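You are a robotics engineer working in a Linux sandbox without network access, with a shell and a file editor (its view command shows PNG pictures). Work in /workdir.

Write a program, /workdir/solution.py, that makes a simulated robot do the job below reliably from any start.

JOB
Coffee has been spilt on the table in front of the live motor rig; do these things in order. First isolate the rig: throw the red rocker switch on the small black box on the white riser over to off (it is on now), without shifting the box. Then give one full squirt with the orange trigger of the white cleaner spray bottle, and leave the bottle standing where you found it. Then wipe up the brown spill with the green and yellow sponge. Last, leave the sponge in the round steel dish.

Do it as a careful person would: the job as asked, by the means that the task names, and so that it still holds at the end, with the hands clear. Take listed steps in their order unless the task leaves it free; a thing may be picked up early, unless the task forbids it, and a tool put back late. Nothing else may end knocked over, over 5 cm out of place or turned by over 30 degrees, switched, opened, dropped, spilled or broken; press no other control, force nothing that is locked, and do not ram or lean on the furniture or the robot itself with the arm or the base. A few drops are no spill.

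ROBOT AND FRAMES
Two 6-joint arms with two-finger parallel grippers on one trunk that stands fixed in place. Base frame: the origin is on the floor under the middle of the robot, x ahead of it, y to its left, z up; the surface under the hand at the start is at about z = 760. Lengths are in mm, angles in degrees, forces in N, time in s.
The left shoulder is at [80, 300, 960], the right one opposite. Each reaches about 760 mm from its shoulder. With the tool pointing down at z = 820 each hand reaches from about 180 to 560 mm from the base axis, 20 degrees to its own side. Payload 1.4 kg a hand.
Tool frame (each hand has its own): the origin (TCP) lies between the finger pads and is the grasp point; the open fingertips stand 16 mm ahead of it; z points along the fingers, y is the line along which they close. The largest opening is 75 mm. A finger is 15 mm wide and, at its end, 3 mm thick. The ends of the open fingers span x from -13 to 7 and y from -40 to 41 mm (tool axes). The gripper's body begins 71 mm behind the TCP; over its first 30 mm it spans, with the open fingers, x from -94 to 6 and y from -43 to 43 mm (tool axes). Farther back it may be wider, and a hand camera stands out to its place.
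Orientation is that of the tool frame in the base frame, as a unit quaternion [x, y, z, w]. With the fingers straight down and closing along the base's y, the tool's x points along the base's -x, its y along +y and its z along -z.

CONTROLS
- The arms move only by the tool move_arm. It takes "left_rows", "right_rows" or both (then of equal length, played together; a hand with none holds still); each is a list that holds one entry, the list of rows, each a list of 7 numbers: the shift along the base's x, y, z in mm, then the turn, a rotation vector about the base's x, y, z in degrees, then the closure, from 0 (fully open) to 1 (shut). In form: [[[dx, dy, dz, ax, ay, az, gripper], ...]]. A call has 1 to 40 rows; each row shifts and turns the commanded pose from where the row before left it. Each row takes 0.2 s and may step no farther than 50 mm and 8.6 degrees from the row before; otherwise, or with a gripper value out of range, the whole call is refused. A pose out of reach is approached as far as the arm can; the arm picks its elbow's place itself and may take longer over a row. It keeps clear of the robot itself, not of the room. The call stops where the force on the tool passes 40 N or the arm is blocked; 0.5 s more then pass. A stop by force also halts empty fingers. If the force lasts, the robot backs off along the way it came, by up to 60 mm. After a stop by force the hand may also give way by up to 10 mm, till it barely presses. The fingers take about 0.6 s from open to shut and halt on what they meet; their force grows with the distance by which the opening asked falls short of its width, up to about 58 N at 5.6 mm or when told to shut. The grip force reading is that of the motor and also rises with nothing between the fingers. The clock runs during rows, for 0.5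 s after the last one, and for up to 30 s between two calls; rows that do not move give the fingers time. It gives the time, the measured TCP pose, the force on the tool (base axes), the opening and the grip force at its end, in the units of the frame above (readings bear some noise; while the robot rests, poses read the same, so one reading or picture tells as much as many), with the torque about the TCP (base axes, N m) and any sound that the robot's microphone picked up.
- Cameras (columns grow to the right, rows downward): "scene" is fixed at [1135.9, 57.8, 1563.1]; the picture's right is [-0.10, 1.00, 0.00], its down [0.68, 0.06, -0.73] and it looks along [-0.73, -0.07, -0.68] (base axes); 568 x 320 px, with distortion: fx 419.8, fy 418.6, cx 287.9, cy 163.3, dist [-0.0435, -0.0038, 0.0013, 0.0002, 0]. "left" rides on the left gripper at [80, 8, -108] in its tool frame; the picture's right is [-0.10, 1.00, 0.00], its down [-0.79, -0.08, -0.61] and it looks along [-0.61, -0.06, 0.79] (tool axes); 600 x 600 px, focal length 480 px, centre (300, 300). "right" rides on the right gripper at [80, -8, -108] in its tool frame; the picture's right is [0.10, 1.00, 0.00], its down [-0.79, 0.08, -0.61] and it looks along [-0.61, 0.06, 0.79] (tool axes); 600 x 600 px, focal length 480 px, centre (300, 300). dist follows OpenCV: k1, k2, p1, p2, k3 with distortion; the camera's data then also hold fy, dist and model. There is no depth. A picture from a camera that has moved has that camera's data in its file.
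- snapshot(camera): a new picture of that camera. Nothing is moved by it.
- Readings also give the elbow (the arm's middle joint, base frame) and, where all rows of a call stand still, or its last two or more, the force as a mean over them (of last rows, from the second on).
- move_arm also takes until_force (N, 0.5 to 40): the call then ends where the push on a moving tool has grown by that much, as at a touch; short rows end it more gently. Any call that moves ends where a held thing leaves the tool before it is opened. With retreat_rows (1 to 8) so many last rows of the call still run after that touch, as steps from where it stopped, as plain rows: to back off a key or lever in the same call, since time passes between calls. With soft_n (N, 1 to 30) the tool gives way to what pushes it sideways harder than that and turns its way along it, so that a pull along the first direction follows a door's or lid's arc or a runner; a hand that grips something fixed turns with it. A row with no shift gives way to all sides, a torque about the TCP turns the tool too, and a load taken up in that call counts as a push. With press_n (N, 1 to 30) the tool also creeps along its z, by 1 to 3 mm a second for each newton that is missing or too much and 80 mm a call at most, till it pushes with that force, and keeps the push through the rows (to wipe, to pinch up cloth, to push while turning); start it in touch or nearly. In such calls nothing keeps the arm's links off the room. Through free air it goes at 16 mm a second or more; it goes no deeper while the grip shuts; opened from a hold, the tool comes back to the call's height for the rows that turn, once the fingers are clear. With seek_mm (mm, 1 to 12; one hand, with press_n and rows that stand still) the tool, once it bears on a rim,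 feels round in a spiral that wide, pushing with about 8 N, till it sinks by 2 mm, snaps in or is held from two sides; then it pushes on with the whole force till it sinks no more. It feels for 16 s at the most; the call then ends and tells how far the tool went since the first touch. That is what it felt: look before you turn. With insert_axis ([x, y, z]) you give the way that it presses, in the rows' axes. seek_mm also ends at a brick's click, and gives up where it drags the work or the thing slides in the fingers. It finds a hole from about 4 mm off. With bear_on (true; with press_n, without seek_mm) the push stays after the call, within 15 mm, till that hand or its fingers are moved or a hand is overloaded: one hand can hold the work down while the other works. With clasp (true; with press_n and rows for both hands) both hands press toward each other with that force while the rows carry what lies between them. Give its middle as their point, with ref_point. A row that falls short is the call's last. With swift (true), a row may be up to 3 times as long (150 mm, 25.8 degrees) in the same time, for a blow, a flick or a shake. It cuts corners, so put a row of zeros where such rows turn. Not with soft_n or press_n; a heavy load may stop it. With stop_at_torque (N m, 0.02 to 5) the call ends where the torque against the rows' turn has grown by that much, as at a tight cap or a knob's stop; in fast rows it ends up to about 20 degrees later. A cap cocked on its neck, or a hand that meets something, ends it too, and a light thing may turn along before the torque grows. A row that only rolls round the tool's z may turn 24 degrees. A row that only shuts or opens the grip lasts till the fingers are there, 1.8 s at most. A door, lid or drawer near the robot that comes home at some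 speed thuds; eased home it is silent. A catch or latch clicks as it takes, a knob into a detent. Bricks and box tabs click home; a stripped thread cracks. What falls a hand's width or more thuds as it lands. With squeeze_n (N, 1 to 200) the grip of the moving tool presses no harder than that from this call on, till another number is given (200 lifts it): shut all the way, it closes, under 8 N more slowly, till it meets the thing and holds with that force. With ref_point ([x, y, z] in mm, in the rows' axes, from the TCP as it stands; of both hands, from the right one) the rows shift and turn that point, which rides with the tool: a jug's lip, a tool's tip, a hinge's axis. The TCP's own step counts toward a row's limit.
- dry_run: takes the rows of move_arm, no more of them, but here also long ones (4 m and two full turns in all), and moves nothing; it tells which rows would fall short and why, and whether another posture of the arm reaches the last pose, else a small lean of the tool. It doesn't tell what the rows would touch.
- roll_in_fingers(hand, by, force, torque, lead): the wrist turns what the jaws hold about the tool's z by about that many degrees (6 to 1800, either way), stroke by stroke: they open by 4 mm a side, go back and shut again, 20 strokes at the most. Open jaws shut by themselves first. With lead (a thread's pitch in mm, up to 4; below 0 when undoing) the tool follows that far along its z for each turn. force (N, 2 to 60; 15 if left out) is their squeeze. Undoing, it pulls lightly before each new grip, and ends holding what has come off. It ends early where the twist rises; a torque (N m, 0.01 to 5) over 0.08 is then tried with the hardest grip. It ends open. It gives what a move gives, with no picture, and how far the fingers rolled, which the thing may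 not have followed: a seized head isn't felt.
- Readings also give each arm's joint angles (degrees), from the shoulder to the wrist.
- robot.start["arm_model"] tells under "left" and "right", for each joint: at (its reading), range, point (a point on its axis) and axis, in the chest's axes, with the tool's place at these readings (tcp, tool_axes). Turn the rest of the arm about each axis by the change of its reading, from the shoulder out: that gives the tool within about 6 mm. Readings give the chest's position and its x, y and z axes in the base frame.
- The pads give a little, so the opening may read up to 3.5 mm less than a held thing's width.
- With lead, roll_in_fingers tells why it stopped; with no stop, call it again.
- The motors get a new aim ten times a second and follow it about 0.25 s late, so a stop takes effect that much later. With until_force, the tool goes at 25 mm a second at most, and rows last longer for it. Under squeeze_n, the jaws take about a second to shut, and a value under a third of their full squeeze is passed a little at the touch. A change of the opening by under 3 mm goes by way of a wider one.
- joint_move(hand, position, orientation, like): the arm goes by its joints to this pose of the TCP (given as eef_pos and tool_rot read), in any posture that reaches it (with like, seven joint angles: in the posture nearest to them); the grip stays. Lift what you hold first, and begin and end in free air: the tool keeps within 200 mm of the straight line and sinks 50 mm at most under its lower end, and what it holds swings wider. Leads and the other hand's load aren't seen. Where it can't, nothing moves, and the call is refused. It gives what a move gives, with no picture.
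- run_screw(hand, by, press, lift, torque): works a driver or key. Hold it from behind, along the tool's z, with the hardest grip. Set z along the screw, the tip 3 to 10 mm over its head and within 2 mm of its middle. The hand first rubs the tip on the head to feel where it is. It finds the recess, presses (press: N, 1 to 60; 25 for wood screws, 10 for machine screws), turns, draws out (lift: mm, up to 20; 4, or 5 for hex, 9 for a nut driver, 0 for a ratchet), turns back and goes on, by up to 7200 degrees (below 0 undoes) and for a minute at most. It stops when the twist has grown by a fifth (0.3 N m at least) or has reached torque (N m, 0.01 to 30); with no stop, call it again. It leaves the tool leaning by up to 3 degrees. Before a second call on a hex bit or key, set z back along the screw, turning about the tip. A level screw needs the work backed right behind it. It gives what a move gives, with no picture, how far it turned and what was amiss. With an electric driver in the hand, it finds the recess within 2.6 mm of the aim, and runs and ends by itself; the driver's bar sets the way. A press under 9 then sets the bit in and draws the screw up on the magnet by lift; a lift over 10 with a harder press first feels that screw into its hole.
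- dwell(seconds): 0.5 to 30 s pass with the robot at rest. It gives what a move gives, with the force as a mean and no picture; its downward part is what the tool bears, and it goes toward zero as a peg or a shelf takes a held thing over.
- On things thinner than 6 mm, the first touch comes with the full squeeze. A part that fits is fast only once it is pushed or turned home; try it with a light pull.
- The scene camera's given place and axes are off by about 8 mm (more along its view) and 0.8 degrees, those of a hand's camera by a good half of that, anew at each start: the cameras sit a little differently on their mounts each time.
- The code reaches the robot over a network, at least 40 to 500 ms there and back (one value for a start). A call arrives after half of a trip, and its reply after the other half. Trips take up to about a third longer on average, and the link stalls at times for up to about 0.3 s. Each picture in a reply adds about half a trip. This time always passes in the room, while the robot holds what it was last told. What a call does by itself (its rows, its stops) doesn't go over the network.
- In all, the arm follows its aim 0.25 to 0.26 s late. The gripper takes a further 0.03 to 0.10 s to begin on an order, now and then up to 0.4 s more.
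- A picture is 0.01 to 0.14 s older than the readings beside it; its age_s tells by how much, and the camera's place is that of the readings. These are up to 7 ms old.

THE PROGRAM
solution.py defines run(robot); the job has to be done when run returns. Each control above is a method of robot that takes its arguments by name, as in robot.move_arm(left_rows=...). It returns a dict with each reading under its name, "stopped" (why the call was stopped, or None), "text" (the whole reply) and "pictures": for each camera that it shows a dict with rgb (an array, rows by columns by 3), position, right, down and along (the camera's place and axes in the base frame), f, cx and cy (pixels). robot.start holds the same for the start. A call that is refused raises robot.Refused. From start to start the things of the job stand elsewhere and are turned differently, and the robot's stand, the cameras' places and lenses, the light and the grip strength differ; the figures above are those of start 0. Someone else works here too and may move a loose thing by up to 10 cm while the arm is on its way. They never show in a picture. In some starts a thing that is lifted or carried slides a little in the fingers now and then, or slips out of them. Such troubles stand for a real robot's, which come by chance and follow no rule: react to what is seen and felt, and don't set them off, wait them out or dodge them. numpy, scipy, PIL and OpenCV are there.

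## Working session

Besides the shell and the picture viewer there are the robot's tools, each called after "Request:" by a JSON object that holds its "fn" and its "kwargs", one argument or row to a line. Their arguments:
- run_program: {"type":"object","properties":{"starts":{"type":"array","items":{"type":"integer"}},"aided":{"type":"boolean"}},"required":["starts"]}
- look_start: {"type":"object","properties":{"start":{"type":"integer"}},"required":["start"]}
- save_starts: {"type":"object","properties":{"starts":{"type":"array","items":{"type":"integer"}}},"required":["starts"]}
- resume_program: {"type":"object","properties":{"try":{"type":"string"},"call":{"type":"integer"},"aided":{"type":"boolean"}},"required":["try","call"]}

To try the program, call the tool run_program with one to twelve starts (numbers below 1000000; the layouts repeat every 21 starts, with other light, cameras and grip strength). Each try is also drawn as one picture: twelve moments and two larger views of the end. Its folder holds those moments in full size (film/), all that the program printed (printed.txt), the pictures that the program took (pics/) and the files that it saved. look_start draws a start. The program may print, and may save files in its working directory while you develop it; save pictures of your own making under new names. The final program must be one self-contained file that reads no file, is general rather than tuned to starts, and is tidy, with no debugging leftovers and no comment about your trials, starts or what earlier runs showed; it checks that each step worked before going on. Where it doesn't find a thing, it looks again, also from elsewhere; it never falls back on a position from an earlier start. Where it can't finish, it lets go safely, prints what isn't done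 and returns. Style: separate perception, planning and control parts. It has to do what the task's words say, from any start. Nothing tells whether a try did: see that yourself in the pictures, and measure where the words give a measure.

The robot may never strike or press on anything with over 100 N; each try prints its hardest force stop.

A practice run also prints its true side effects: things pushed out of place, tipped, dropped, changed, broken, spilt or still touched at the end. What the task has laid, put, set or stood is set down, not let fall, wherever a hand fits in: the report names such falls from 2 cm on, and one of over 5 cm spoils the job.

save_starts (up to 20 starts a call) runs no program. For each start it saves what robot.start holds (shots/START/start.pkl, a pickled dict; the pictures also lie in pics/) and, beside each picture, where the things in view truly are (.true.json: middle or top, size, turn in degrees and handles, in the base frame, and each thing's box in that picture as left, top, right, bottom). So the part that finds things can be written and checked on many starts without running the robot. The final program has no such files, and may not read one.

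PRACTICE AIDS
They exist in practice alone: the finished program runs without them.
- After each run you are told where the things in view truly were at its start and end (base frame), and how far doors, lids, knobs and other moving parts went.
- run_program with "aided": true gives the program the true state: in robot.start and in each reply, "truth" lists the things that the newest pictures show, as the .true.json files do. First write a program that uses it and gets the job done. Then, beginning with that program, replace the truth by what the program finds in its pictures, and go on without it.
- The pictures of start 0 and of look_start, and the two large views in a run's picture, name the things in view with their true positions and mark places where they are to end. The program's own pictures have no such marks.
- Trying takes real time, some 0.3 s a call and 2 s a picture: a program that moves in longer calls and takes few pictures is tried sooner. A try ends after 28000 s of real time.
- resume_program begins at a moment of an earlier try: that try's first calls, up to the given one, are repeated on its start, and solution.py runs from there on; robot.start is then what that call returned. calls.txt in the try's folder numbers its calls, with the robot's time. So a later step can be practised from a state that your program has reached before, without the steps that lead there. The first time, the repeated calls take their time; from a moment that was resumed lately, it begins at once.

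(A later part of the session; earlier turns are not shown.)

```bash
cd /workdir; for f in runs/012*/trace.txt; do echo $f; grep -v " _run\|withdraw" $f | sed 's/ red=-\?12.0//; s/ kit=-\?0.0//' | cut -c1-140 | grep -v "snap left"; done
```

```text
runs/012_start12/trace.txt
3 t6 l travel<views_round n5 d[  10.5 -170.1   43.2] -> [ 269.5  129.9 1042.4] F[-3.  3. -4.] gap 74.9/0.1 
    sponge [315.8 133.3 797.8  66.2] sup 1.00 whole 0.62 n1 lean [-1.1  1.5 -0. ] true [323.0, 125.0, 776.0] 
    dish [478.5 211.8 805.5  -0. ] sup 0.97 whole 0.99 n1 lean [-1.1 -1.2 -0.1] true [473.0, 198.0, 781.0] 6.0
    plan sponge left score 0.76 tilt 25
5 t11 l travel<close_in n13 d[  60.4   35.4 -150.6] -> [332.  164.3 894.7] F[ 1. -0.  2.] gap 74.9/0.2 
    sponge [326.4 135.7 796.9  66.2] sup 0.74 whole 1.00 n2 lean [-1.5 -1.   0.4] true [323.0, 125.0, 776.0] 
7 t13 l settle<close_in n4 d[ -2.3 -21.3 -55.8] -> [329.6 144.1 839.2] F[1. 1. 2.] gap 74.9/0.0 
    sponge [326.  136.  794.4  65.9] sup 0.98 whole 1.00 n3 lean [-0.3 -1.9  0.2] true [323.0, 125.0, 776.0] 
9 t15 l settle<take_sponge n1 d[-0.3 -0.8 -2.8] -> [328.1 143.3 835.8] F[-3. -0.  2.] gap 74.9/0.0 
10 t17 l settle<take_sponge n6 d[ -2.1  -7.3 -47.4] -> [329.3 137.1 789.2] F[1. 1. 3.] gap 74.9/0.0 
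11 t18 l settle<take_sponge n1 d[-3.3 -1.1 -0.8] -> [324.1 136.5 787.2] F[-2.  1.  0.] gap 74.9/0.1 
12 t23 l grip<take_sponge n8 d[0. 0. 0.] -> [324.3 135.2 787.8] F[ 2. -0.  1.] gap 38.9/7.5 
13 t25 l settle<take_sponge n3 d[ 1.7  0.8 20.6] -> [321.7 137.5 801.7] F[ 1. -0. -2.] gap 35.5/7.3 
14 t26 l settle<take_sponge n2 d[ 4.3 -1.5  6.7] -> [325.3 136.2 807.7] F[-1.  0. -2.] gap 35.5/7.6 
15 t28 l settle<get_over_dish n3 d[ 0.   0.  45.8] -> [326.  135.6 853.7] F[ 1.  0. -2.] gap 35.5/7.8 
16 t31 l get_over_dish<_run n14 d[152.5  76.2  -4.2] -> [478.7 208.2 855.2] F[-8.  2.  0.] gap 34.2/7.3 
17 t32 l settle<get_over_dish n1 d[-0.2  3.6 -5.7] -> [480.2 212.2 850.4] F[-5.  1. -0.] gap 34.2/7.8 
    dish [483.  197.  795.3  -1.1] sup 0.83 whole 0.33 n2 lean [ 0.2 -3.5 -1.2] true [473.0, 198.0, 781.0] 6.0
19 t35 l get_over_dish<_run n1 d[  2.8 -15.2 -11.1] -> [483.2 201.4 839.4] F[-4.  2.  0.] gap 34.2/7.6 
20 t36 l settle<get_over_dish n1 d[-0.2 -4.4 -0.1] -> [483.4 195.9 838.7] F[-5.  2. -0.] gap 34.2/7.5 
    dish [475.1 196.2 800.2  -1.3] sup 1.00 whole 0.35 n3 lean [-1.  -1.6 -2.2] true [473.0, 198.0, 781.0] 6.0
50 t65 l get_over_dish<set_sponge_down n2 d[  4.5   0.1 -28.5] -> [477.6 195.4 847. ] F[ 0. -1.  3.] gap 34.2/7.8 
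51 t66 l settle<get_over_dish n1 d[-2.5  0.8 -2.8] -> [475.9 196.3 843.6] F[-2. -0.  0.] gap 34.2/7.7 
    dish [475.4 198.9 800.5  -1.9] sup 0.99 whole 0.34 n4 lean [-1.2 -1.1 -2.3] true [473.0, 198.0, 781.0] 6.0
53 t68 l settle<set_sponge_down n1 d[-0.5  2.6  0.9] -> [475.8 198.2 843.3] F[ 2. -1.  1.] gap 34.2/7.8 
54 t70 l settle<set_sponge_down n6 d[ -0.4   0.7 -45.8] -> [476.9 199.4 804.5] F[-1.  0.  4.] gap 34.4/8.8 
55 t71 l settle<set_sponge_down n1 d[-1.5 -0.5 -7. ] -> [477.5 198.4 801.4] F[-1.  1.  5.] gap 34.5/8.6 
56 t74 l grip<set_sponge_down n8 d[0. 0. 0.] -> [473.  199.7 791.3] F[0. 0. 1.] gap 74.7/0.0 
57 t76 l settle<set_sponge_down n5 d[ 2.4 -0.8 77.2] -> [471.9 199.9 856.1] F[ 2.  0. -3.] gap 74.7/0.1 
58 t77 l settle<set_sponge_down n1 d[ 3.5 -1.  12.4] -> [475.3 199.  868.6] F[-1.  1. -3.] gap 74.7/0.0 
59 t78 l travel<views_of n3 d[-73.7  13.   72.2] -> [406.5 211.4 945.9] F[ 2.  0. -0.] gap 74.7/0.2 
    dish [478.7 195.7 801.8  -0.5] sup 0.75 whole 0.90 n4 lean [-2.2 -1.7 -1.8] true [473.0, 198.0, 781.0] 6.0
    sponge [469.7 201.9 810.3 -11. ] sup 1.00 whole 1.00 n1 lean [-1.1  0.9 -1.1] true [481.0, 197.0, 790.0] 
    sponge-dish [-3.   2.5 11.8]
runs/012_start8/trace.txt
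3 t6 l travel<views_round n5 d[  10.4 -170.9   43.4] -> [ 270.1  129.2 1044.1] F[-3.  3. -5.] gap 74.9/0.0 
    sponge [345.1 166.2 801.5 168.2] sup 1.00 whole 0.75 n1 lean [-1.5  2.4 -0. ] true [360.0, 180.0, 776.0] 
    dish NOT SEEN true [407.0, 335.0, 781.0] -5.0
5 t8 l travel<views_round n4 d[-20.1 130.6 -34.1] -> [ 252.3  259.  1009.9] F[ 4. -3.  1.] gap 74.9/0.1 
    sponge [345.3 181.2 802.5 168.1] sup 1.00 whole 0.88 n2 lean [ 0.2  1.7 -0.5] true [360.0, 180.0, 776.0] 
    dish [409.6 336.6 803.7  -0.3] sup 1.00 whole 0.86 n1 lean [0.6 0.2 0.7] true [407.0, 335.0, 781.0] -5.0
    plan sponge left score 0.96 tilt 25
7 t11 l travel<close_in n5 d[  58.7  -70.6 -113.4] -> [309.3 188.6 898.7] F[-0.  2.  3.] gap 74.9/0.0 
    sponge [348.4 179.6 800.5 168.6] sup 1.00 whole 1.00 n3 lean [0.5 1.7 0.1] true [360.0, 180.0, 776.0] 
9 t13 l settle<close_in n5 d[ 31.2  -7.4 -56.2] -> [339.7 179.5 841.8] F[-2.  1.  1.] gap 74.9/0.0 
    sponge [350.7 180.3 798.3 169.2] sup 1.00 whole 1.00 n4 lean [0.5 2.  0.5] true [360.0, 180.0, 776.0] 
11 t14 l settle<take_sponge n1 d[ 3.2  2.3 -1.5] -> [343.  182.3 839.8] F[-2.  1.  2.] gap 74.9/0.1 
12 t16 l settle<take_sponge n7 d[  7.7  -2.  -47.5] -> [351.5 180.4 793. ] F[ 0. -1.  2.] gap 74.9/0.0 
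13 t21 l grip<take_sponge n8 d[0. 0. 0.] -> [352.5 180.1 792.7] F[-0. -1.  2.] gap 36.2/7.3 
14 t23 l settle<take_sponge n3 d[-1.8  0.2 19.6] -> [345.8 182.8 805.8] F[-4. -0. -2.] gap 31.7/7.9 
15 t24 l settle<take_sponge n2 d[ 4.9 -2.5  6.5] -> [351.1 180.9 813.7] F[ 4. -3. -2.] gap 31.7/8.2 
16 t25 l settle<get_over_dish n3 d[ 0.  0. 38.] -> [352.  179.7 850. ] F[-1. -0. -3.] gap 31.7/7.9 
17 t27 l get_over_dish<_run n7 d[ 57.6 156.9  -2.3] -> [409.4 334.8 853.4] F[-4. -2. -2.] gap 31.7/8.2 
18 t28 l settle<get_over_dish n1 d[ 0.2  1.8 -5.7] -> [409.9 337.  848. ] F[-5. -1. -0.] gap 31.7/8.0 
    dish [408.8 336.5 803.9  -0.9] sup 1.00 whole 0.39 n2 lean [-1.   0.8  1.9] true [407.0, 335.0, 781.0] -5.0
48 t49 l get_over_dish<set_sponge_down n2 d[  5.9   1.1 -23.5] -> [410.4 336.1 852.1] F[0. 0. 2.] gap 31.7/7.7 
49 t50 l settle<get_over_dish n1 d[-1.6  0.4 -4.2] -> [408.5 337.  846. ] F[-4. -2.  2.] gap 31.7/8.0 
    dish [409.  335.8 804.1  -1.8] sup 1.00 whole 0.41 n3 lean [-1.1  1.   1.8] true [407.0, 335.0, 781.0] -5.0
51 t52 l settle<set_sponge_down n1 d[ 0.5 -1.2  2.1] -> [408.2 336.2 845.6] F[ 1.  0. -0.] gap 31.7/7.4 
52 t54 l settle<set_sponge_down n6 d[  0.8  -0.4 -44.5] -> [411.3 335.9 808.9] F[-0.  1.  5.] gap 31.8/8.7 
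53 t55 l settle<set_sponge_down n2 d[-2.3 -0.1 -7.8] -> [411.9 336.2 805.2] F[-2. -0.  7.] gap 31.5/9.1 
54 t58 l grip<set_sponge_down n8 d[0. 0. 0.] -> [411.8 336.6 807.7] F[-1. -0.  1.] gap 74.7/0.1 
55 t60 l settle<set_sponge_down n5 d[-2.8 -0.8 64.4] -> [400.2 335.  852.2] F[ 2. -0. -3.] gap 74.7/0.1 
56 t61 l settle<set_sponge_down n2 d[ 8.8  0.8 19.9] -> [409.2 335.7 872.2] F[-1. -0. -2.] gap 74.7/0.1 
57 t62 l travel<views_of n3 d[-71.4 -10.9  71.8] -> [341.5 324.6 943.7] F[ 1.  1. -4.] gap 74.7/0.1 
    dish [410.  336.1 804.7  -2.3] sup 0.88 whole 0.95 n4 lean [-0.6  0.4  1.4] true [407.0, 335.0, 781.0] -5.0
    sponge [403.2 334.9 814.1 185.6] sup 1.00 whole 1.00 n1 lean [-1.   2.6  0.8] true [416.0, 336.0, 790.0] 
    sponge-dish [-2.   0.3 12. ]
```

```bash
cd /workdir && ls && wc -l src/* && cat build.sh && cat src/00_head* src/10_camera*
```

```text
build.sh
dbg.py
dev.py
kin.py
mine
mont.py
pics
pics.sh
runs
shots
solution.py
src
start0
t2.py
t3.py
t_find.py
tile.py
vis.py
x1.py
x2.py
x3.py
x4.py
x5.py
x6.py
xlib.py
   61 src/00_head.py
  183 src/10_camera.py
  150 src/20_fit.py
  230 src/30_things.py
   54 src/35_spill.py
  219 src/40_reach.py
  170 src/50_plans.py
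  141 src/60_control.py
  339 src/70_job.py
 1547 total
#!/bin/bash
cd /workdir
python3 - "$@" <<'P'
import glob,sys
s='\n\n\n'.join(open(f).read().strip('\n') for f in sorted(glob.glob('src/*.py')))+'\n'
if 'dbg' in sys.argv: s+=open('dbg.py').read()
open('solution.py','w').write(s); compile(s,'solution.py','exec'); print(s.count('\n'),'lines')
P
"""Isolate the rig, give one squirt of cleaner, wipe up the spill, leave the sponge in the dish.

The file has four parts: perception (pictures to places), planning (places to poses that the arms
can take), control (poses to rows) and the job itself. Units are mm, degrees and N; vectors are in
the base frame unless they are said to be in a tool's or a thing's own frame.
"""
from contextlib import suppress
from dataclasses import dataclass, field
from itertools import product

import cv2
import numpy as np
from scipy.ndimage import map_coordinates
from scipy.optimize import least_squares
from scipy.signal import fftconvolve
from scipy.spatial.distance import cdist
from scipy.spatial.transform import Rotation

SIDES = ("left", "right")
TABLE_Z = 760.0
WORK_RADIUS = 850.0
FULL_GAP = 75.0
X_AXIS, Y_AXIS, UP = np.eye(3)


class Trouble(Exception):
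    """A step can't be done or confirmed."""


class Blocked(Trouble):
    """A move can't be made, or was stopped before its end."""


class Slipped(Trouble):
    """The sponge has left the fingers."""


def turn(rotvec):
    """Rotation matrix of a rotation vector in degrees."""
    return cv2.Rodrigues(np.radians(np.asarray(rotvec, float)))[0]


def rotvec_of(matrix):
    return Rotation.from_matrix(matrix).as_rotvec(degrees=True)


def heading(yaw):
    return np.array([np.cos(np.radians(yaw)), np.sin(np.radians(yaw)), 0.0])


def yaw_of(vector):
    return float(np.degrees(np.arctan2(vector[1], vector[0])))


def wrap(angle, period=360.0):
    return (angle + period / 2) % period - period / 2


def flat_distance(a, b):
    return float(np.hypot(a[0] - b[0], a[1] - b[1]))


# ======================================================================================
# Perception: cameras
# ======================================================================================

# Outline of one finger in the tool frame, with y counted outward from the finger's pad.
FINGER_APEX = np.array([6.0, 1.5, 14.9])
FINGER_OUTER = np.array([[6.0, 2.5, 13.6], [7.2, 6.1, -13.6], [7.5, 23.0, -57.0]])
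FINGER_INNER = np.array([[5.2, 0.0, 16.0], [-5.0, 0.0, 16.0], [-25.4, 0.0, -10.0], [-56.0, 0.0, -50.0]])
PALM_EDGE = np.array([[4.0, -70.0, -58.0], [4.0, 70.0, -58.0]])


def on_finger(points, sign, gap):
    """Tool-frame places of outline points on the finger at the +y (sign 1) or -y (sign -1) side."""
    return (np.atleast_2d(points) + [0.0, gap / 2, 0.0]) * [1.0, sign, 1.0]


@dataclass
class Mount:
    """A hand camera's place, and its right, down and along axes (rows), in the tool frame."""
    place: np.ndarray
    axes: np.ndarray


class View:
    """A picture with its camera, which rides on a tool or (tool pose None) is fixed in the room.

    A tool's true turn differs from the one read by some degrees: `lean` is that difference as a
    rotation vector, and `slip` a small difference in place.
    """

    def __init__(self, picture, tool_pose=None, mount=None, gap=FULL_GAP, held=None):
        self.rgb = np.asarray(picture["rgb"])
        self.focal = np.array([picture["f"], picture.get("fy", picture["f"])], float)
        self.middle = np.array([picture["cx"], picture["cy"]], float)
        if picture.get("dist") is not None:
            lens = np.array([[self.focal[0], 0, self.middle[0]], [0, self.focal[1], self.middle[1]], [0, 0, 1]])
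            self.rgb = cv2.undistort(self.rgb, lens, np.asarray(picture["dist"], float))
        place = np.asarray(picture["position"], float)
        axes = np.array([picture[name] for name in ("right", "down", "along")], float)
        axes = Rotation.from_matrix(axes).as_matrix()
        self.on_hand = tool_pose is not None
        self.tcp, self.rot = tool_pose if self.on_hand else (place, np.eye(3))
        self.mount = mount or Mount((place - self.tcp) @ self.rot, axes @ self.rot)
        self.gap = gap
        self.lean = np.zeros(3)
        self.clear = self._clear_pixels()
        self.colours = Colours(self.rgb, self.clear)
        if held is not None:
            self._hide_sponge(held)

    def _pixels(self, in_camera):
        return in_camera[:, :2] / np.maximum(in_camera[:, 2:], 1.0) * self.focal + self.middle

    def project_tool(self, points, mount=None):
        mount = mount or self.mount
        return self._pixels((np.atleast_2d(points) - mount.place) @ mount.axes.T)

    def project(self, points, lean=None, slip=0.0):
        rot = turn(self.lean if lean is None else lean) @ self.rot
        return self.project_tool((np.atleast_2d(points) - self.tcp - slip) @ rot)

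    @property
    def eye(self):
        return self.tcp + turn(self.lean) @ self.rot @ self.mount.place

    def rays(self, pixels):
        """Directions through these pixels, each of unit depth."""
        flat = (np.atleast_2d(pixels) - self.middle) / self.focal
        return np.c_[flat, np.ones(len(flat))] @ self.mount.axes @ (turn(self.lean) @ self.rot).T

    def on_level(self, pixels, z):
        """Where the rays through these pixels meet the level z (far off for rays that don't)."""
        rays, eye = self.rays(pixels), self.eye
        return eye + rays * ((z - eye[2]) / np.minimum(rays[:, 2], -1e-3))[:, None]

    def sample(self, image, pixels):
        return map_coordinates(image, [pixels[..., 1], pixels[..., 0]], order=1, mode="constant", cval=0.0)

    def sees(self, pixels):
        return self.sample(self.clear, pixels) > 0.99

    def _clear_pixels(self):
        """1 where the picture shows the room, 0 where the hand is in the way."""
        clear = np.ones(self.rgb.shape[:2], np.uint8)
        if self.on_hand:
            parts = [np.vstack([PALM_EDGE, PALM_EDGE - [0.0, 0.0, 30.0]])]
            for sign in (-1, 1):
                for outline in ([FINGER_APEX, *FINGER_OUTER[:2], *FINGER_INNER[:3]],
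                                [*FINGER_OUTER[1:], FINGER_OUTER[2] - [0, 0, 15], *FINGER_INNER[2:]]):
                    parts.append(on_finger(np.array(outline), sign, self.gap))
            for part in parts:
                cv2.fillConvexPoly(clear, cv2.convexHull(self.project_tool(part).round().astype(np.int32)), 0)
            clear = cv2.erode(clear, np.ones((7, 7), np.uint8))
        return clear.astype(np.float32)

    def _hide_sponge(self, corners):
        """Takes out the held sponge, which lies somewhere within these corner points of the tool frame."""
        within = cv2.convexHull(self.project_tool(corners).round().astype(np.int32))
        within = cv2.fillConvexPoly(np.zeros(self.clear.shape, np.uint8), within, 1)
        sponge = within * (np.maximum(self.colours.match["green"], self.colours.match["yellow"]) > 0.5)
        sponge = cv2.morphologyEx(sponge, cv2.MORPH_OPEN, np.ones((9, 9), np.uint8))
        if sponge.any():
            cv2.fillConvexPoly(sponge, cv2.convexHull(cv2.findNonZero(sponge)), 1)
            self.clear[cv2.dilate(sponge, None, iterations=6) > 0] = 0.0


def calibrate_mount(view):
    """The hand camera's true seat, from where the open fingers show in its view; None if unsure."""
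    nominal = view.mount
    shade = np.log(view.rgb.max(axis=2) + 8.0).astype(np.float32)
    apexes, found = [], []
    for sign in (-1, 1):
        outer = view.project_tool(on_finger([FINGER_OUTER[0], FINGER_OUTER[1]], sign, view.gap))
        inner = view.project_tool(on_finger(FINGER_INNER[:3], sign, view.gap))
        inner[2] = inner[1] + 0.4 * (inner[2] - inner[1])
        edges = [(outer[1], outer[0]), (outer[0], inner[0]), (inner[0], inner[1]), (inner[1], inner[2])]
        points, normals = [], []
        for a, b in edges:
            length = np.linalg.norm(b - a)
            along = (b - a) / length
            for step in np.arange(1.0, length, 2.0):
                points.append(a + along * step)
                normals.append(-sign * np.array([along[1], -along[0]]))
        points, normals = np.array(points), np.array(normals)
        best = np.zeros(2)
        for span, pitch in ((48.0, 1.5), (2.0, 0.25)):
            steps = np.arange(-span, span + 0.01, pitch)
            shifts = best + np.array(list(product(steps, steps)))
            at = points + shifts[:, None]
            contrast = view.sample(shade, at + 1.5 * normals) - view.sample(shade, at - 1.5 * normals)
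            score = np.clip(contrast, -0.3, 1.2).mean(axis=1)
            best = shifts[np.argmax(score)]
        if score.max() < 0.3:
            return None
        apexes.append(on_finger(FINGER_APEX, sign, view.gap)[0])
        found.append(view.project_tool(apexes[-1])[0] + best)

    def mount_at(x):
        return Mount(nominal.place + x[:3], turn(x[3:]) @ nominal.axes)

    def misfit(x):
        return np.r_[(view.project_tool(apexes, mount_at(x)) - found).ravel() / 0.5, x[:3] / 4.0, x[3:] / 0.5]

    fit = least_squares(misfit, np.zeros(6))
    return mount_at(fit.x) if np.abs(fit.fun).max() < 5.0 else None


def ramp(value, low, high):
    return np.clip((value - low) / (high - low), 0.0, 1.0)


class Colours:
    """The colours of the job's things in one picture, with the camera's cast taken out.

    `match` tells for each colour how well a pixel fits it (0 to 1); `strength` changes evenly
    across the edge of a patch of that colour, and so tells where the edge is.
    """

    def __init__(self, rgb, clear):
        smooth = cv2.GaussianBlur(rgb.astype(np.float32), (0, 0), 0.7) + 1.0
        pixels = smooth[clear > 0][::7]
        top, bottom = pixels.max(axis=1), pixels.min(axis=1)
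        grey = pixels[(bottom > 0.68 * top) & (top >= np.percentile(top, 50)) & (top < 250)]
        white = np.median(grey, axis=0) if len(grey) > 50 else np.full(3, 150.0, np.float32)
        red, green, blue = np.moveaxis(smooth / (white / white.mean()), 2, 0)
        value = np.maximum(np.maximum(red, green), blue)
        self.light = (red + green + blue) / 3 / white.mean()
        self.warmth = (red - blue) / value
        lit = ramp(value, 14.0, 30.0)
        hue = (green - blue) / np.maximum(red - blue, 1.0)
        is_red = lit * ramp((red - np.maximum(green, blue)) / value, 0.2, 0.5) * ramp(hue, 0.22, 0.12)
        self.match = {
            "red": is_red,
            "orange": lit * ramp(self.warmth, 0.25, 0.55) * ramp(hue, 0.08, 0.16) * ramp(hue, 0.54, 0.44),
            "brown": lit * ramp(self.warmth, 0.2, 0.45) * ramp(hue, 0.2, 0.3) * ramp(hue, 0.74, 0.64),
            "yellow": lit * ramp(self.warmth, 0.25, 0.5) * ramp(hue, 0.55, 0.68) * ramp(hue, 1.25, 1.1),
            "green": ramp(value, 8.0, 18.0) * ramp((green - np.maximum(red, blue)) / value, 0.04, 0.24),
            "black": ramp(value / white.mean(), 0.55, 0.25) * (1.0 - is_red),
        }
        self.strength = {"red": red - green, "orange": red - blue, "green": green - red, "black": -green,
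                         "steel": 70.0 * np.log(green + 10.0)}
```

```bash
cd /workdir && cat src/20_fit* src/30_things*
```

```text
# ======================================================================================
# Perception: fitting a thing's shape to pictures
# ======================================================================================

OUTLINE_SPOTS = 48
LEAN_SPREAD = 3.0


def rounded_slab(length, width, radius, bottom, top):
    """Corner points of an upright slab with rounded corners, its length along x."""
    angles = np.radians(np.arange(0, 360, 15) + 7.5)
    ring = radius * np.c_[np.cos(angles), np.sin(angles)]
    ring += np.sign(ring) * [length / 2 - radius, width / 2 - radius]
    return np.vstack([np.c_[ring, np.full(len(ring), z)] for z in {bottom, top}])


def disc(radius, bottom, top):
    return rounded_slab(2 * radius, 2 * radius, radius, bottom, top)


def bar(start, end, thickness, width):
    """Corner points of a bar that runs from one (x, z) to another; its width lies along y."""
    along = np.subtract(end, start) / np.linalg.norm(np.subtract(end, start))
    across = np.array([along[1], -along[0]]) * thickness / 2
    return np.array([[(p + s * across)[0], t * width / 2, (p + s * across)[1]]
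                     for p in (np.array(start), np.array(end)) for s in (-1, 1) for t in (-1, 1)])


def placed(points, state):
    """Points of a thing's own frame in the room; a state begins with x, y, z and yaw."""
    return np.asarray(points, float) @ turn(UP * state[3]).T + state[:3]


@dataclass
class Edges:
    """Spots of a convex part's outline at which a picture shows an edge.

    Each lies a `share` of the way from the part's `first` corner point to its `second`.
    """
    first: np.ndarray
    second: np.ndarray
    share: np.ndarray
    normals: np.ndarray
    pixels: np.ndarray
    in_sight: int

    def gaps(self, corners):
        """How far the outline through these corner pixels runs outside the edges."""
        at = corners[self.first] + self.share[:, None] * (corners[self.second] - corners[self.first])
        return np.sum((at - self.pixels) * self.normals, axis=1)


def find_edges(view, corners, colour, reach):
    """Looks for edges of a colour within `reach` pixels of the outline round these corner pixels."""
    hull = cv2.convexHull(corners.astype(np.float32), returnPoints=False).ravel()
    first, second = hull, np.roll(hull, -1)
    sides = corners[second] - corners[first]
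    lengths = np.linalg.norm(sides, axis=1) + 1e-6
    ends = np.cumsum(lengths)
    spots = (np.arange(OUTLINE_SPOTS) + 0.5) * ends[-1] / OUTLINE_SPOTS
    side = np.searchsorted(ends, spots)
    share = 1.0 - (ends[side] - spots) / lengths[side]
    at = corners[first[side]] + share[:, None] * sides[side]
    normals = sides[side][:, ::-1] * [1.0, -1.0] / lengths[side, None]
    normals *= np.sign(np.sum(normals * (at - corners[hull].mean(axis=0)), axis=1))[:, None]
    offsets = np.arange(-reach, reach + 0.01, 0.25)

    def profile(image, shift):
        return view.sample(image, at[:, None] + (offsets + shift)[None, :, None] * normals[:, None])

    strength, match = view.colours.strength[colour], view.colours.match.get(colour)
    drop = profile(strength, -1.0) - profile(strength, 1.0)
    drop = np.abs(drop) if match is None else drop * (profile(match, -2.0) > 0.5) * (profile(match, 2.5) < 0.5)
    drop *= np.minimum(profile(view.clear, -2.0), profile(view.clear, 2.5)) > 0.99
    drop *= np.exp(-0.5 * (offsets / reach) ** 2)
    best = np.argmax(drop, axis=1)
    good = (drop.max(axis=1) > 3.0) & (best > 0) & (best < len(offsets) - 1)
    return Edges(first[side][good], second[side][good], share[good], normals[good],
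                 (at + offsets[best, None] * normals)[good], int(view.sees(at).sum()))


@dataclass
class Sighting:
    """A thing's shape as fitted to one view.

    The state is in terms of that view's readings, so it is where that hand has to be sent.
    `support` is the share of the outline in sight that shows as an edge, `whole` the share in
    sight, and `grain` the number of pixels by which a good edge may be off.
    """
    view: View
    state: np.ndarray
    lean: np.ndarray
    grain: float
    edges: list = field(default_factory=list)
    support: float = 0.0
    whole: float = 0.0

    def gaps(self, parts, lean, slip=0.0):
        return [edges.gaps(self.view.project(points, lean, slip)) / self.grain
                for (points, _), edges in zip(parts, self.edges)]


def adjust(thing, newest, older=(), tolerance=np.inf, rounds=3):
    """Improves a sighting's state and lean so that they agree with its edges and with older sightings.

    The older ones tell the hand's lean, and count the less the farther the hand has come since.
    Gives the state, the lean and the strain, which is large if the sightings don't go together.
    """
    size = len(newest.state)
    prior = np.r_[newest.state, 0.6 * newest.view.lean, np.zeros(6 * len(older))]
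    x = np.r_[newest.state, newest.lean, np.zeros(6 * len(older))]
    prior[2] = prior[2] if thing.level is None else thing.level
    scale = [*thing.spread, *[LEAN_SPREAD] * 3]
    for other in older:
        way = np.linalg.norm(other.view.tcp - newest.view.tcp)
        way += 4.0 * np.linalg.norm(rotvec_of(other.view.rot @ newest.view.rot.T))
        scale += [0.5 + 0.004 * way] * 3 + [2.0 + 0.01 * way] * 3
    scale = np.array(scale)

    def gaps(x):
        parts, lean = thing.parts(x[:size]), x[size:size + 3]
        found = newest.gaps(parts, lean)
        for other, drift in zip(older, x[size + 3:].reshape(-1, 6)):
            found += other.gaps(parts, lean + drift[:3], drift[3:])
        return np.concatenate(found)

    for _ in range(rounds):
        gap = gaps(x)
        slope = np.array([gaps(x + 0.01 * unit) - gap for unit in np.eye(len(x))]).T / 0.01
        weight = 1.0 / (1.0 + (gap / tolerance) ** 2) / 1.5 ** 2
        normal = slope.T @ (weight[:, None] * slope) + np.diag(scale ** -2.0)
        x = x - np.linalg.solve(normal, slope.T @ (weight * gap) + (x - prior) / scale ** 2)
    return x[:size], x[size:size + 3], float(np.sum(((x - prior) / scale) ** 2))


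def fit_shape(thing, state, view):
    """Fits a thing's shape to a view, beginning at this state."""
    grain = max(1.0, 0.5 * view.focal[0] / np.linalg.norm(state[:3] - view.eye))
    seen = Sighting(view, np.array(state, float), view.lean, grain)
    for reach in (10.0, 6.0, 4.0, 2.5, 2.0):
        seen.edges = [find_edges(view, view.project(points, seen.lean), colour, reach * grain)
                      for points, colour in thing.parts(seen.state)]
        seen.state, seen.lean, _ = adjust(thing, seen, tolerance=0.35 * reach)
    found = np.array([np.sum(np.abs(gap) < 1.5) for gap in seen.gaps(thing.parts(seen.state), seen.lean)])
    in_sight = np.array([edges.in_sight for edges in seen.edges])
    seen.whole = float(in_sight.mean() / OUTLINE_SPOTS)
    weakest = np.min((found + 4.0) / (in_sight + 4.0))
    seen.support = float(np.sqrt(weakest * found.mean() / max(in_sight.mean(), 0.35 * OUTLINE_SPOTS)))
    return seen
# ======================================================================================
# Perception: the things of the job
# ======================================================================================

def colour_peaks(view, colour, count=12):
    """Pixels at the middles of the thickest patches of a colour."""
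    mask = (view.colours.match[colour] * view.clear > 0.5).astype(np.uint8)
    depth = cv2.GaussianBlur(cv2.distanceTransform(mask, cv2.DIST_L2, 5), (0, 0), 1.5)
    peaks = []
    while len(peaks) < count and depth.max() > 1.5:
        row, column = np.unravel_index(np.argmax(depth), depth.shape)
        thickness = depth[row, column]
        _, labels = cv2.connectedComponents((depth > 0.7 * thickness).astype(np.uint8))
        rows, columns = np.nonzero(labels == labels[row, column])
        peaks.append([columns.mean(), rows.mean()])
        depth[cv2.dilate((labels == labels[row, column]).astype(np.uint8), None, iterations=int(thickness) + 1) > 0] = 0
    return np.reshape(peaks, (-1, 2))


def along_rays(view, pixels, low, high):
    """Points on the rays through these pixels that lie between two levels and near the robot."""
    points = (view.eye + view.rays(pixels)[:, None] * np.geomspace(70.0, 900.0, 60)[:, None]).reshape(-1, 3)
    return points[(points[:, 2] > low) & (points[:, 2] < high) & (np.hypot(points[:, 0], points[:, 1]) < WORK_RADIUS)]


def best_states(view, places, yaws, probes, count=3):
    """Of all these places at all these yaws, the few distinct ones at which the probes fit best.

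    A probe is (points in the thing's frame, colour, 1 if it must show there or -1 if it must not).
    """
    states, scores = [], []
    for yaw in yaws if len(places) else ():
        score = 0.0
        for points, colour, wanted in probes:
            spots = places[:, None] + np.asarray(points, float) @ turn(UP * yaw).T
            pixels = view.project(spots.reshape(-1, 3)).reshape(len(places), -1, 2)
            shown = (2.0 * view.sample(view.colours.match[colour], pixels) - 1.0) * view.sample(view.clear, pixels)
            score += wanted * shown.mean(axis=1) / len(probes)
        states.append(np.c_[places, np.full(len(places), yaw)])
        scores.append(score)
    if not states:
        return []
    states, scores, chosen = np.vstack(states), np.concatenate(scores), []
    while len(chosen) < count and scores.max() > 0.35:
        chosen.append(states[np.argmax(scores)])
        scores[np.linalg.norm(states - chosen[-1], axis=1) < 30.0] = -1.0
    return chosen


def grid(*ranges):
    return np.array(list(product(*ranges)), float)


class Switch:
    """The rocker on its box. State: the pivot, the yaw of the box's length, and the angle by which
    the rocker's end in that direction is raised."""
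    name = "switch"
    level = None
    period = 180.0
    spread = (30.0, 30.0, 30.0, 15.0, 12.0)
    least_support, sure_support, sure_whole = 0.4, 0.68, 0.85
    rocker = rounded_slab(26.9, 14.7, 1.4, -0.2, 5.0)
    box = np.vstack([rounded_slab(70.0, 32.0, 4.7, -18.3, -3.5), rounded_slab(66.0, 28.0, 2.7, -20.3, -1.5)])
    probes = [(grid((-10, -5, 0, 5, 10), (-4, 4), (0,)), "red", 1),
              (grid((-19, 19), (-4, 4), (-5,)), "red", -1),
              (grid((-30, -21, 21, 30), (-11, 11), (-10, -18)), "black", 1),
              (grid((-48, 48), (-14, 0, 14), (-24,)), "black", -1)]

    def parts(self, state):
        return [(placed(self.rocker @ turn(-Y_AXIS * state[4]).T, state), "red"), (placed(self.box, state), "black")]

    def guesses(self, view):
        places = along_rays(view, colour_peaks(view, "red"), TABLE_Z + 50.0, TABLE_Z + 200.0)
        return [np.r_[state - [0, 0, 3.0, 0], 0.0] for state in best_states(view, places, range(0, 180, 12), self.probes)]


class Bottle:
    """The orange parts of the spray head. State: the middle of the collar, and the nozzle's yaw."""
    name = "bottle"
    level = TABLE_Z + 219.0
    period = 360.0
    spread = (30.0, 30.0, 6.0, 20.0)
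    least_support, sure_support, sure_whole = 0.4, 0.58, 0.7
    pieces = (disc(16.6, -8.5, 8.5), bar((35.7, 27.8), (43.9, 2.6), 7.4, 13.7),
              bar((43.9, 2.6), (41.5, -16.7), 5.5, 13.7), bar((46.0, 41.5), (57.6, 41.5), 15.0, 15.0))
    probes = [(grid((-11, 0, 11), (0,), (-4, 4)), "orange", 1),
              ([(39, 0, 18), (41, 0, 11), (43.5, 0, 3), (43, 0, -5), (42, 0, -12)], "orange", 1),
              (grid((50, 55), (0,), (38, 45)), "orange", 1),
              ([(-24, 0, 0), (27, 0, 0), (0, 0, -26), (0, 0, 32), (20, 0, 42), (58, 0, 0), (68, 0, 42)], "orange", -1)]

    def parts(self, state):
        return [(placed(piece, state), "orange") for piece in self.pieces]

    def guesses(self, view):
        places = along_rays(view, colour_peaks(view, "orange"), self.level - 45.0, self.level + 45.0)
        return best_states(view, places, range(0, 360, 10), self.probes)


class Sponge:
    """The sponge's green top. State: its middle, and the yaw of its length."""
    name = "sponge"
    length, width, height = 91.0, 61.0, 32.0
    level = TABLE_Z + height
    period = 180.0
    spread = (30.0, 30.0, 6.0, 20.0)
    least_support, sure_support, sure_whole = 0.55, 0.75, 0.5
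    top = rounded_slab(length, width, 8.3, 0.0, 0.0)
    probes = [(grid((-37, -18, 0, 18, 37), (-23, 0, 23), (0,)), "green", 1),
              (np.vstack([grid((-55, 55), (-22, 0, 22), (0,)), grid((-36, 0, 36), (-40, 40), (0,))]), "green", -1)]

    def parts(self, state):
        return [(placed(self.top, state), "green")]

    def guesses(self, view):
        places = along_rays(view, colour_peaks(view, "green", 3), self.level - 40.0, self.level + 40.0)
        places = (places[:, None] + grid(range(-24, 25, 8), range(-24, 25, 8), (0,))).reshape(-1, 3)
        return best_states(view, places, range(0, 180, 10), self.probes, 2)


class Dish:
    """The dish's rim and the ring at the foot of its wall. State: the rim's middle, and an idle yaw."""
    name = "dish"
    radius, height, depth = 75.0, 42.0, 28.0
    level = TABLE_Z + height
    period = 1.0
    spread = (30.0, 30.0, 6.0, 1.0)
    least_support, sure_support, sure_whole = 0.6, 0.78, 0.25
    rings = ((radius, 0.0), (64.5, -30.8))

    def parts(self, state):
        return [(placed(disc(radius, z, z), state), "steel") for radius, z in self.rings]

    def guesses(self, view, pitch=2.0):
        """Looks for a ring of edges on plain ground, in the picture as it would show from straight above."""
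        xs, ys = np.arange(100.0, WORK_RADIUS, pitch), np.arange(-WORK_RADIUS, WORK_RADIUS, pitch)
        spots = np.stack([*np.meshgrid(xs, ys), np.full((len(ys), len(xs)), self.level)], axis=-1)
        pixels = view.project(spots.reshape(-1, 3)).reshape(len(ys), len(xs), 2)
        colours = view.colours
        gaudy = np.maximum(ramp(np.abs(colours.warmth), 0.25, 0.4), colours.match["green"])
        usable = cv2.erode(view.sample(view.clear * (1.0 - gaudy), pixels), np.ones((3, 3), np.uint8)) > 0.9
        usable &= np.linalg.norm(spots - view.eye, axis=2) < 3.0 * (view.eye[2] - self.level)
        shade = view.sample(cv2.GaussianBlur(colours.strength["steel"], (0, 0), 1.0), pixels)
        slope = cv2.Sobel(shade, cv2.CV_32F, 1, 0) + 1j * cv2.Sobel(shade, cv2.CV_32F, 0, 1)
        edges = usable * slope ** 2 / (np.abs(slope) ** 2 + 15.0 ** 2)
        busy = np.maximum(np.abs(edges), view.sample(view.clear * np.maximum(gaudy, colours.match["black"]), pixels))

        span = np.arange(-60, 61) * pitch
        offset = span[None, :] + 1j * span[:, None]
        around = (np.abs(offset) > 1.25 * self.radius) & (np.abs(offset) < 1.6 * self.radius)
        middle = np.abs(offset) < 0.3 * self.radius
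        clutter = fftconvolve(busy, around / around.sum() + 0.5 * middle / middle.sum(), "same")
        radii, scores = self.radius * np.arange(0.83, 1.15, 0.035), []
        for radius in radii:
            ring = np.exp(-0.5 * ((np.abs(offset) - radius) / 2.0) ** 2)
            ring = ring * np.exp(-2j * np.angle(offset)) / ring.sum()
            in_sight = np.maximum(fftconvolve(usable, np.abs(ring), "same"), 0.3)
            scores.append(fftconvolve(edges, ring, "same").real / np.sqrt(in_sight) - 0.5 * clutter)
        scores, chosen = np.array(scores), []
        while len(chosen) < 6 and scores.max() > 0.15:
            k, row, column = np.unravel_index(np.argmax(scores), scores.shape)
            chosen += [np.r_[view.eye + (spots[row, column] - view.eye) * radius / radii[k] - UP * z, 0.0]
                       for radius, z in self.rings]
            scores[:, np.linalg.norm(spots - spots[row, column], axis=2) < 12.0] = 0.0
        return chosen


SWITCH, BOTTLE, SPONGE, DISH = Switch(), Bottle(), Sponge(), Dish()


class Tracker:
    """Follows one thing from view to view, and notices if it has been moved in between."""

    def __init__(self, thing):
        self.thing = thing
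        self.sightings = []
        self.unchanged = True

    @property
    def latest(self):
        return self.sightings[-1] if self.sightings else None

    @property
    def state(self):
        return self.latest.state if self.sightings else None

    def forget_views(self):
        """The thing has been handled, so the views so far tell no more than where to look for it."""
        self.unchanged = False

    def update(self, view):
        """Takes in a new view, and tells whether that shows the thing."""
        seen = self._best_fit(view)
        if seen is None:
            return False
        older = [other for other in self.sightings[-3:] if self.unchanged and other.view.mount is view.mount]
        if older:
            state, lean, strain = adjust(self.thing, seen, older, rounds=4)
            if strain < 30.0:
                seen.state, seen.lean = state, lean
            else:
                older = []
        view.lean = seen.lean
        self.sightings, self.unchanged = older + [seen], True
        return True

    def _best_fit(self, view):
        """Where the thing was last, a weaker fit will do than elsewhere."""
        last = self.latest
        starts = self.thing.guesses(view)
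        if last is not None:
            for state in starts:
                state[3] = last.state[3] + wrap(state[3] - last.state[3], self.thing.period)
            starts.append(last.state)
        best, best_rank = None, 0.0
        for seen in (fit_shape(self.thing, state, view) for state in starts):
            near = last is not None and (np.linalg.norm(seen.state[:3] - last.state[:3])
                                         < 20.0 + 0.15 * np.linalg.norm(view.eye - last.view.eye))
            sure = seen.support >= self.thing.sure_support and seen.whole >= self.thing.sure_whole
            rank = seen.support + 0.1 * near
            if (sure or near and seen.support >= self.thing.least_support) and rank > best_rank:
                best, best_rank = seen, rank
        return best


def lies_in_dish(sponge, dish):
    """Whether two sightings in one view show the sponge down in the dish."""
    tcp = dish.view.tcp
    place = tcp + turn(dish.lean) @ turn(sponge.lean).T @ (sponge.state[:3] - tcp)
    over_floor = place[2] - SPONGE.height - (dish.state[2] - DISH.depth)
    return flat_distance(place, dish.state) < 22.0 and -20.0 < over_floor < 11.0
```

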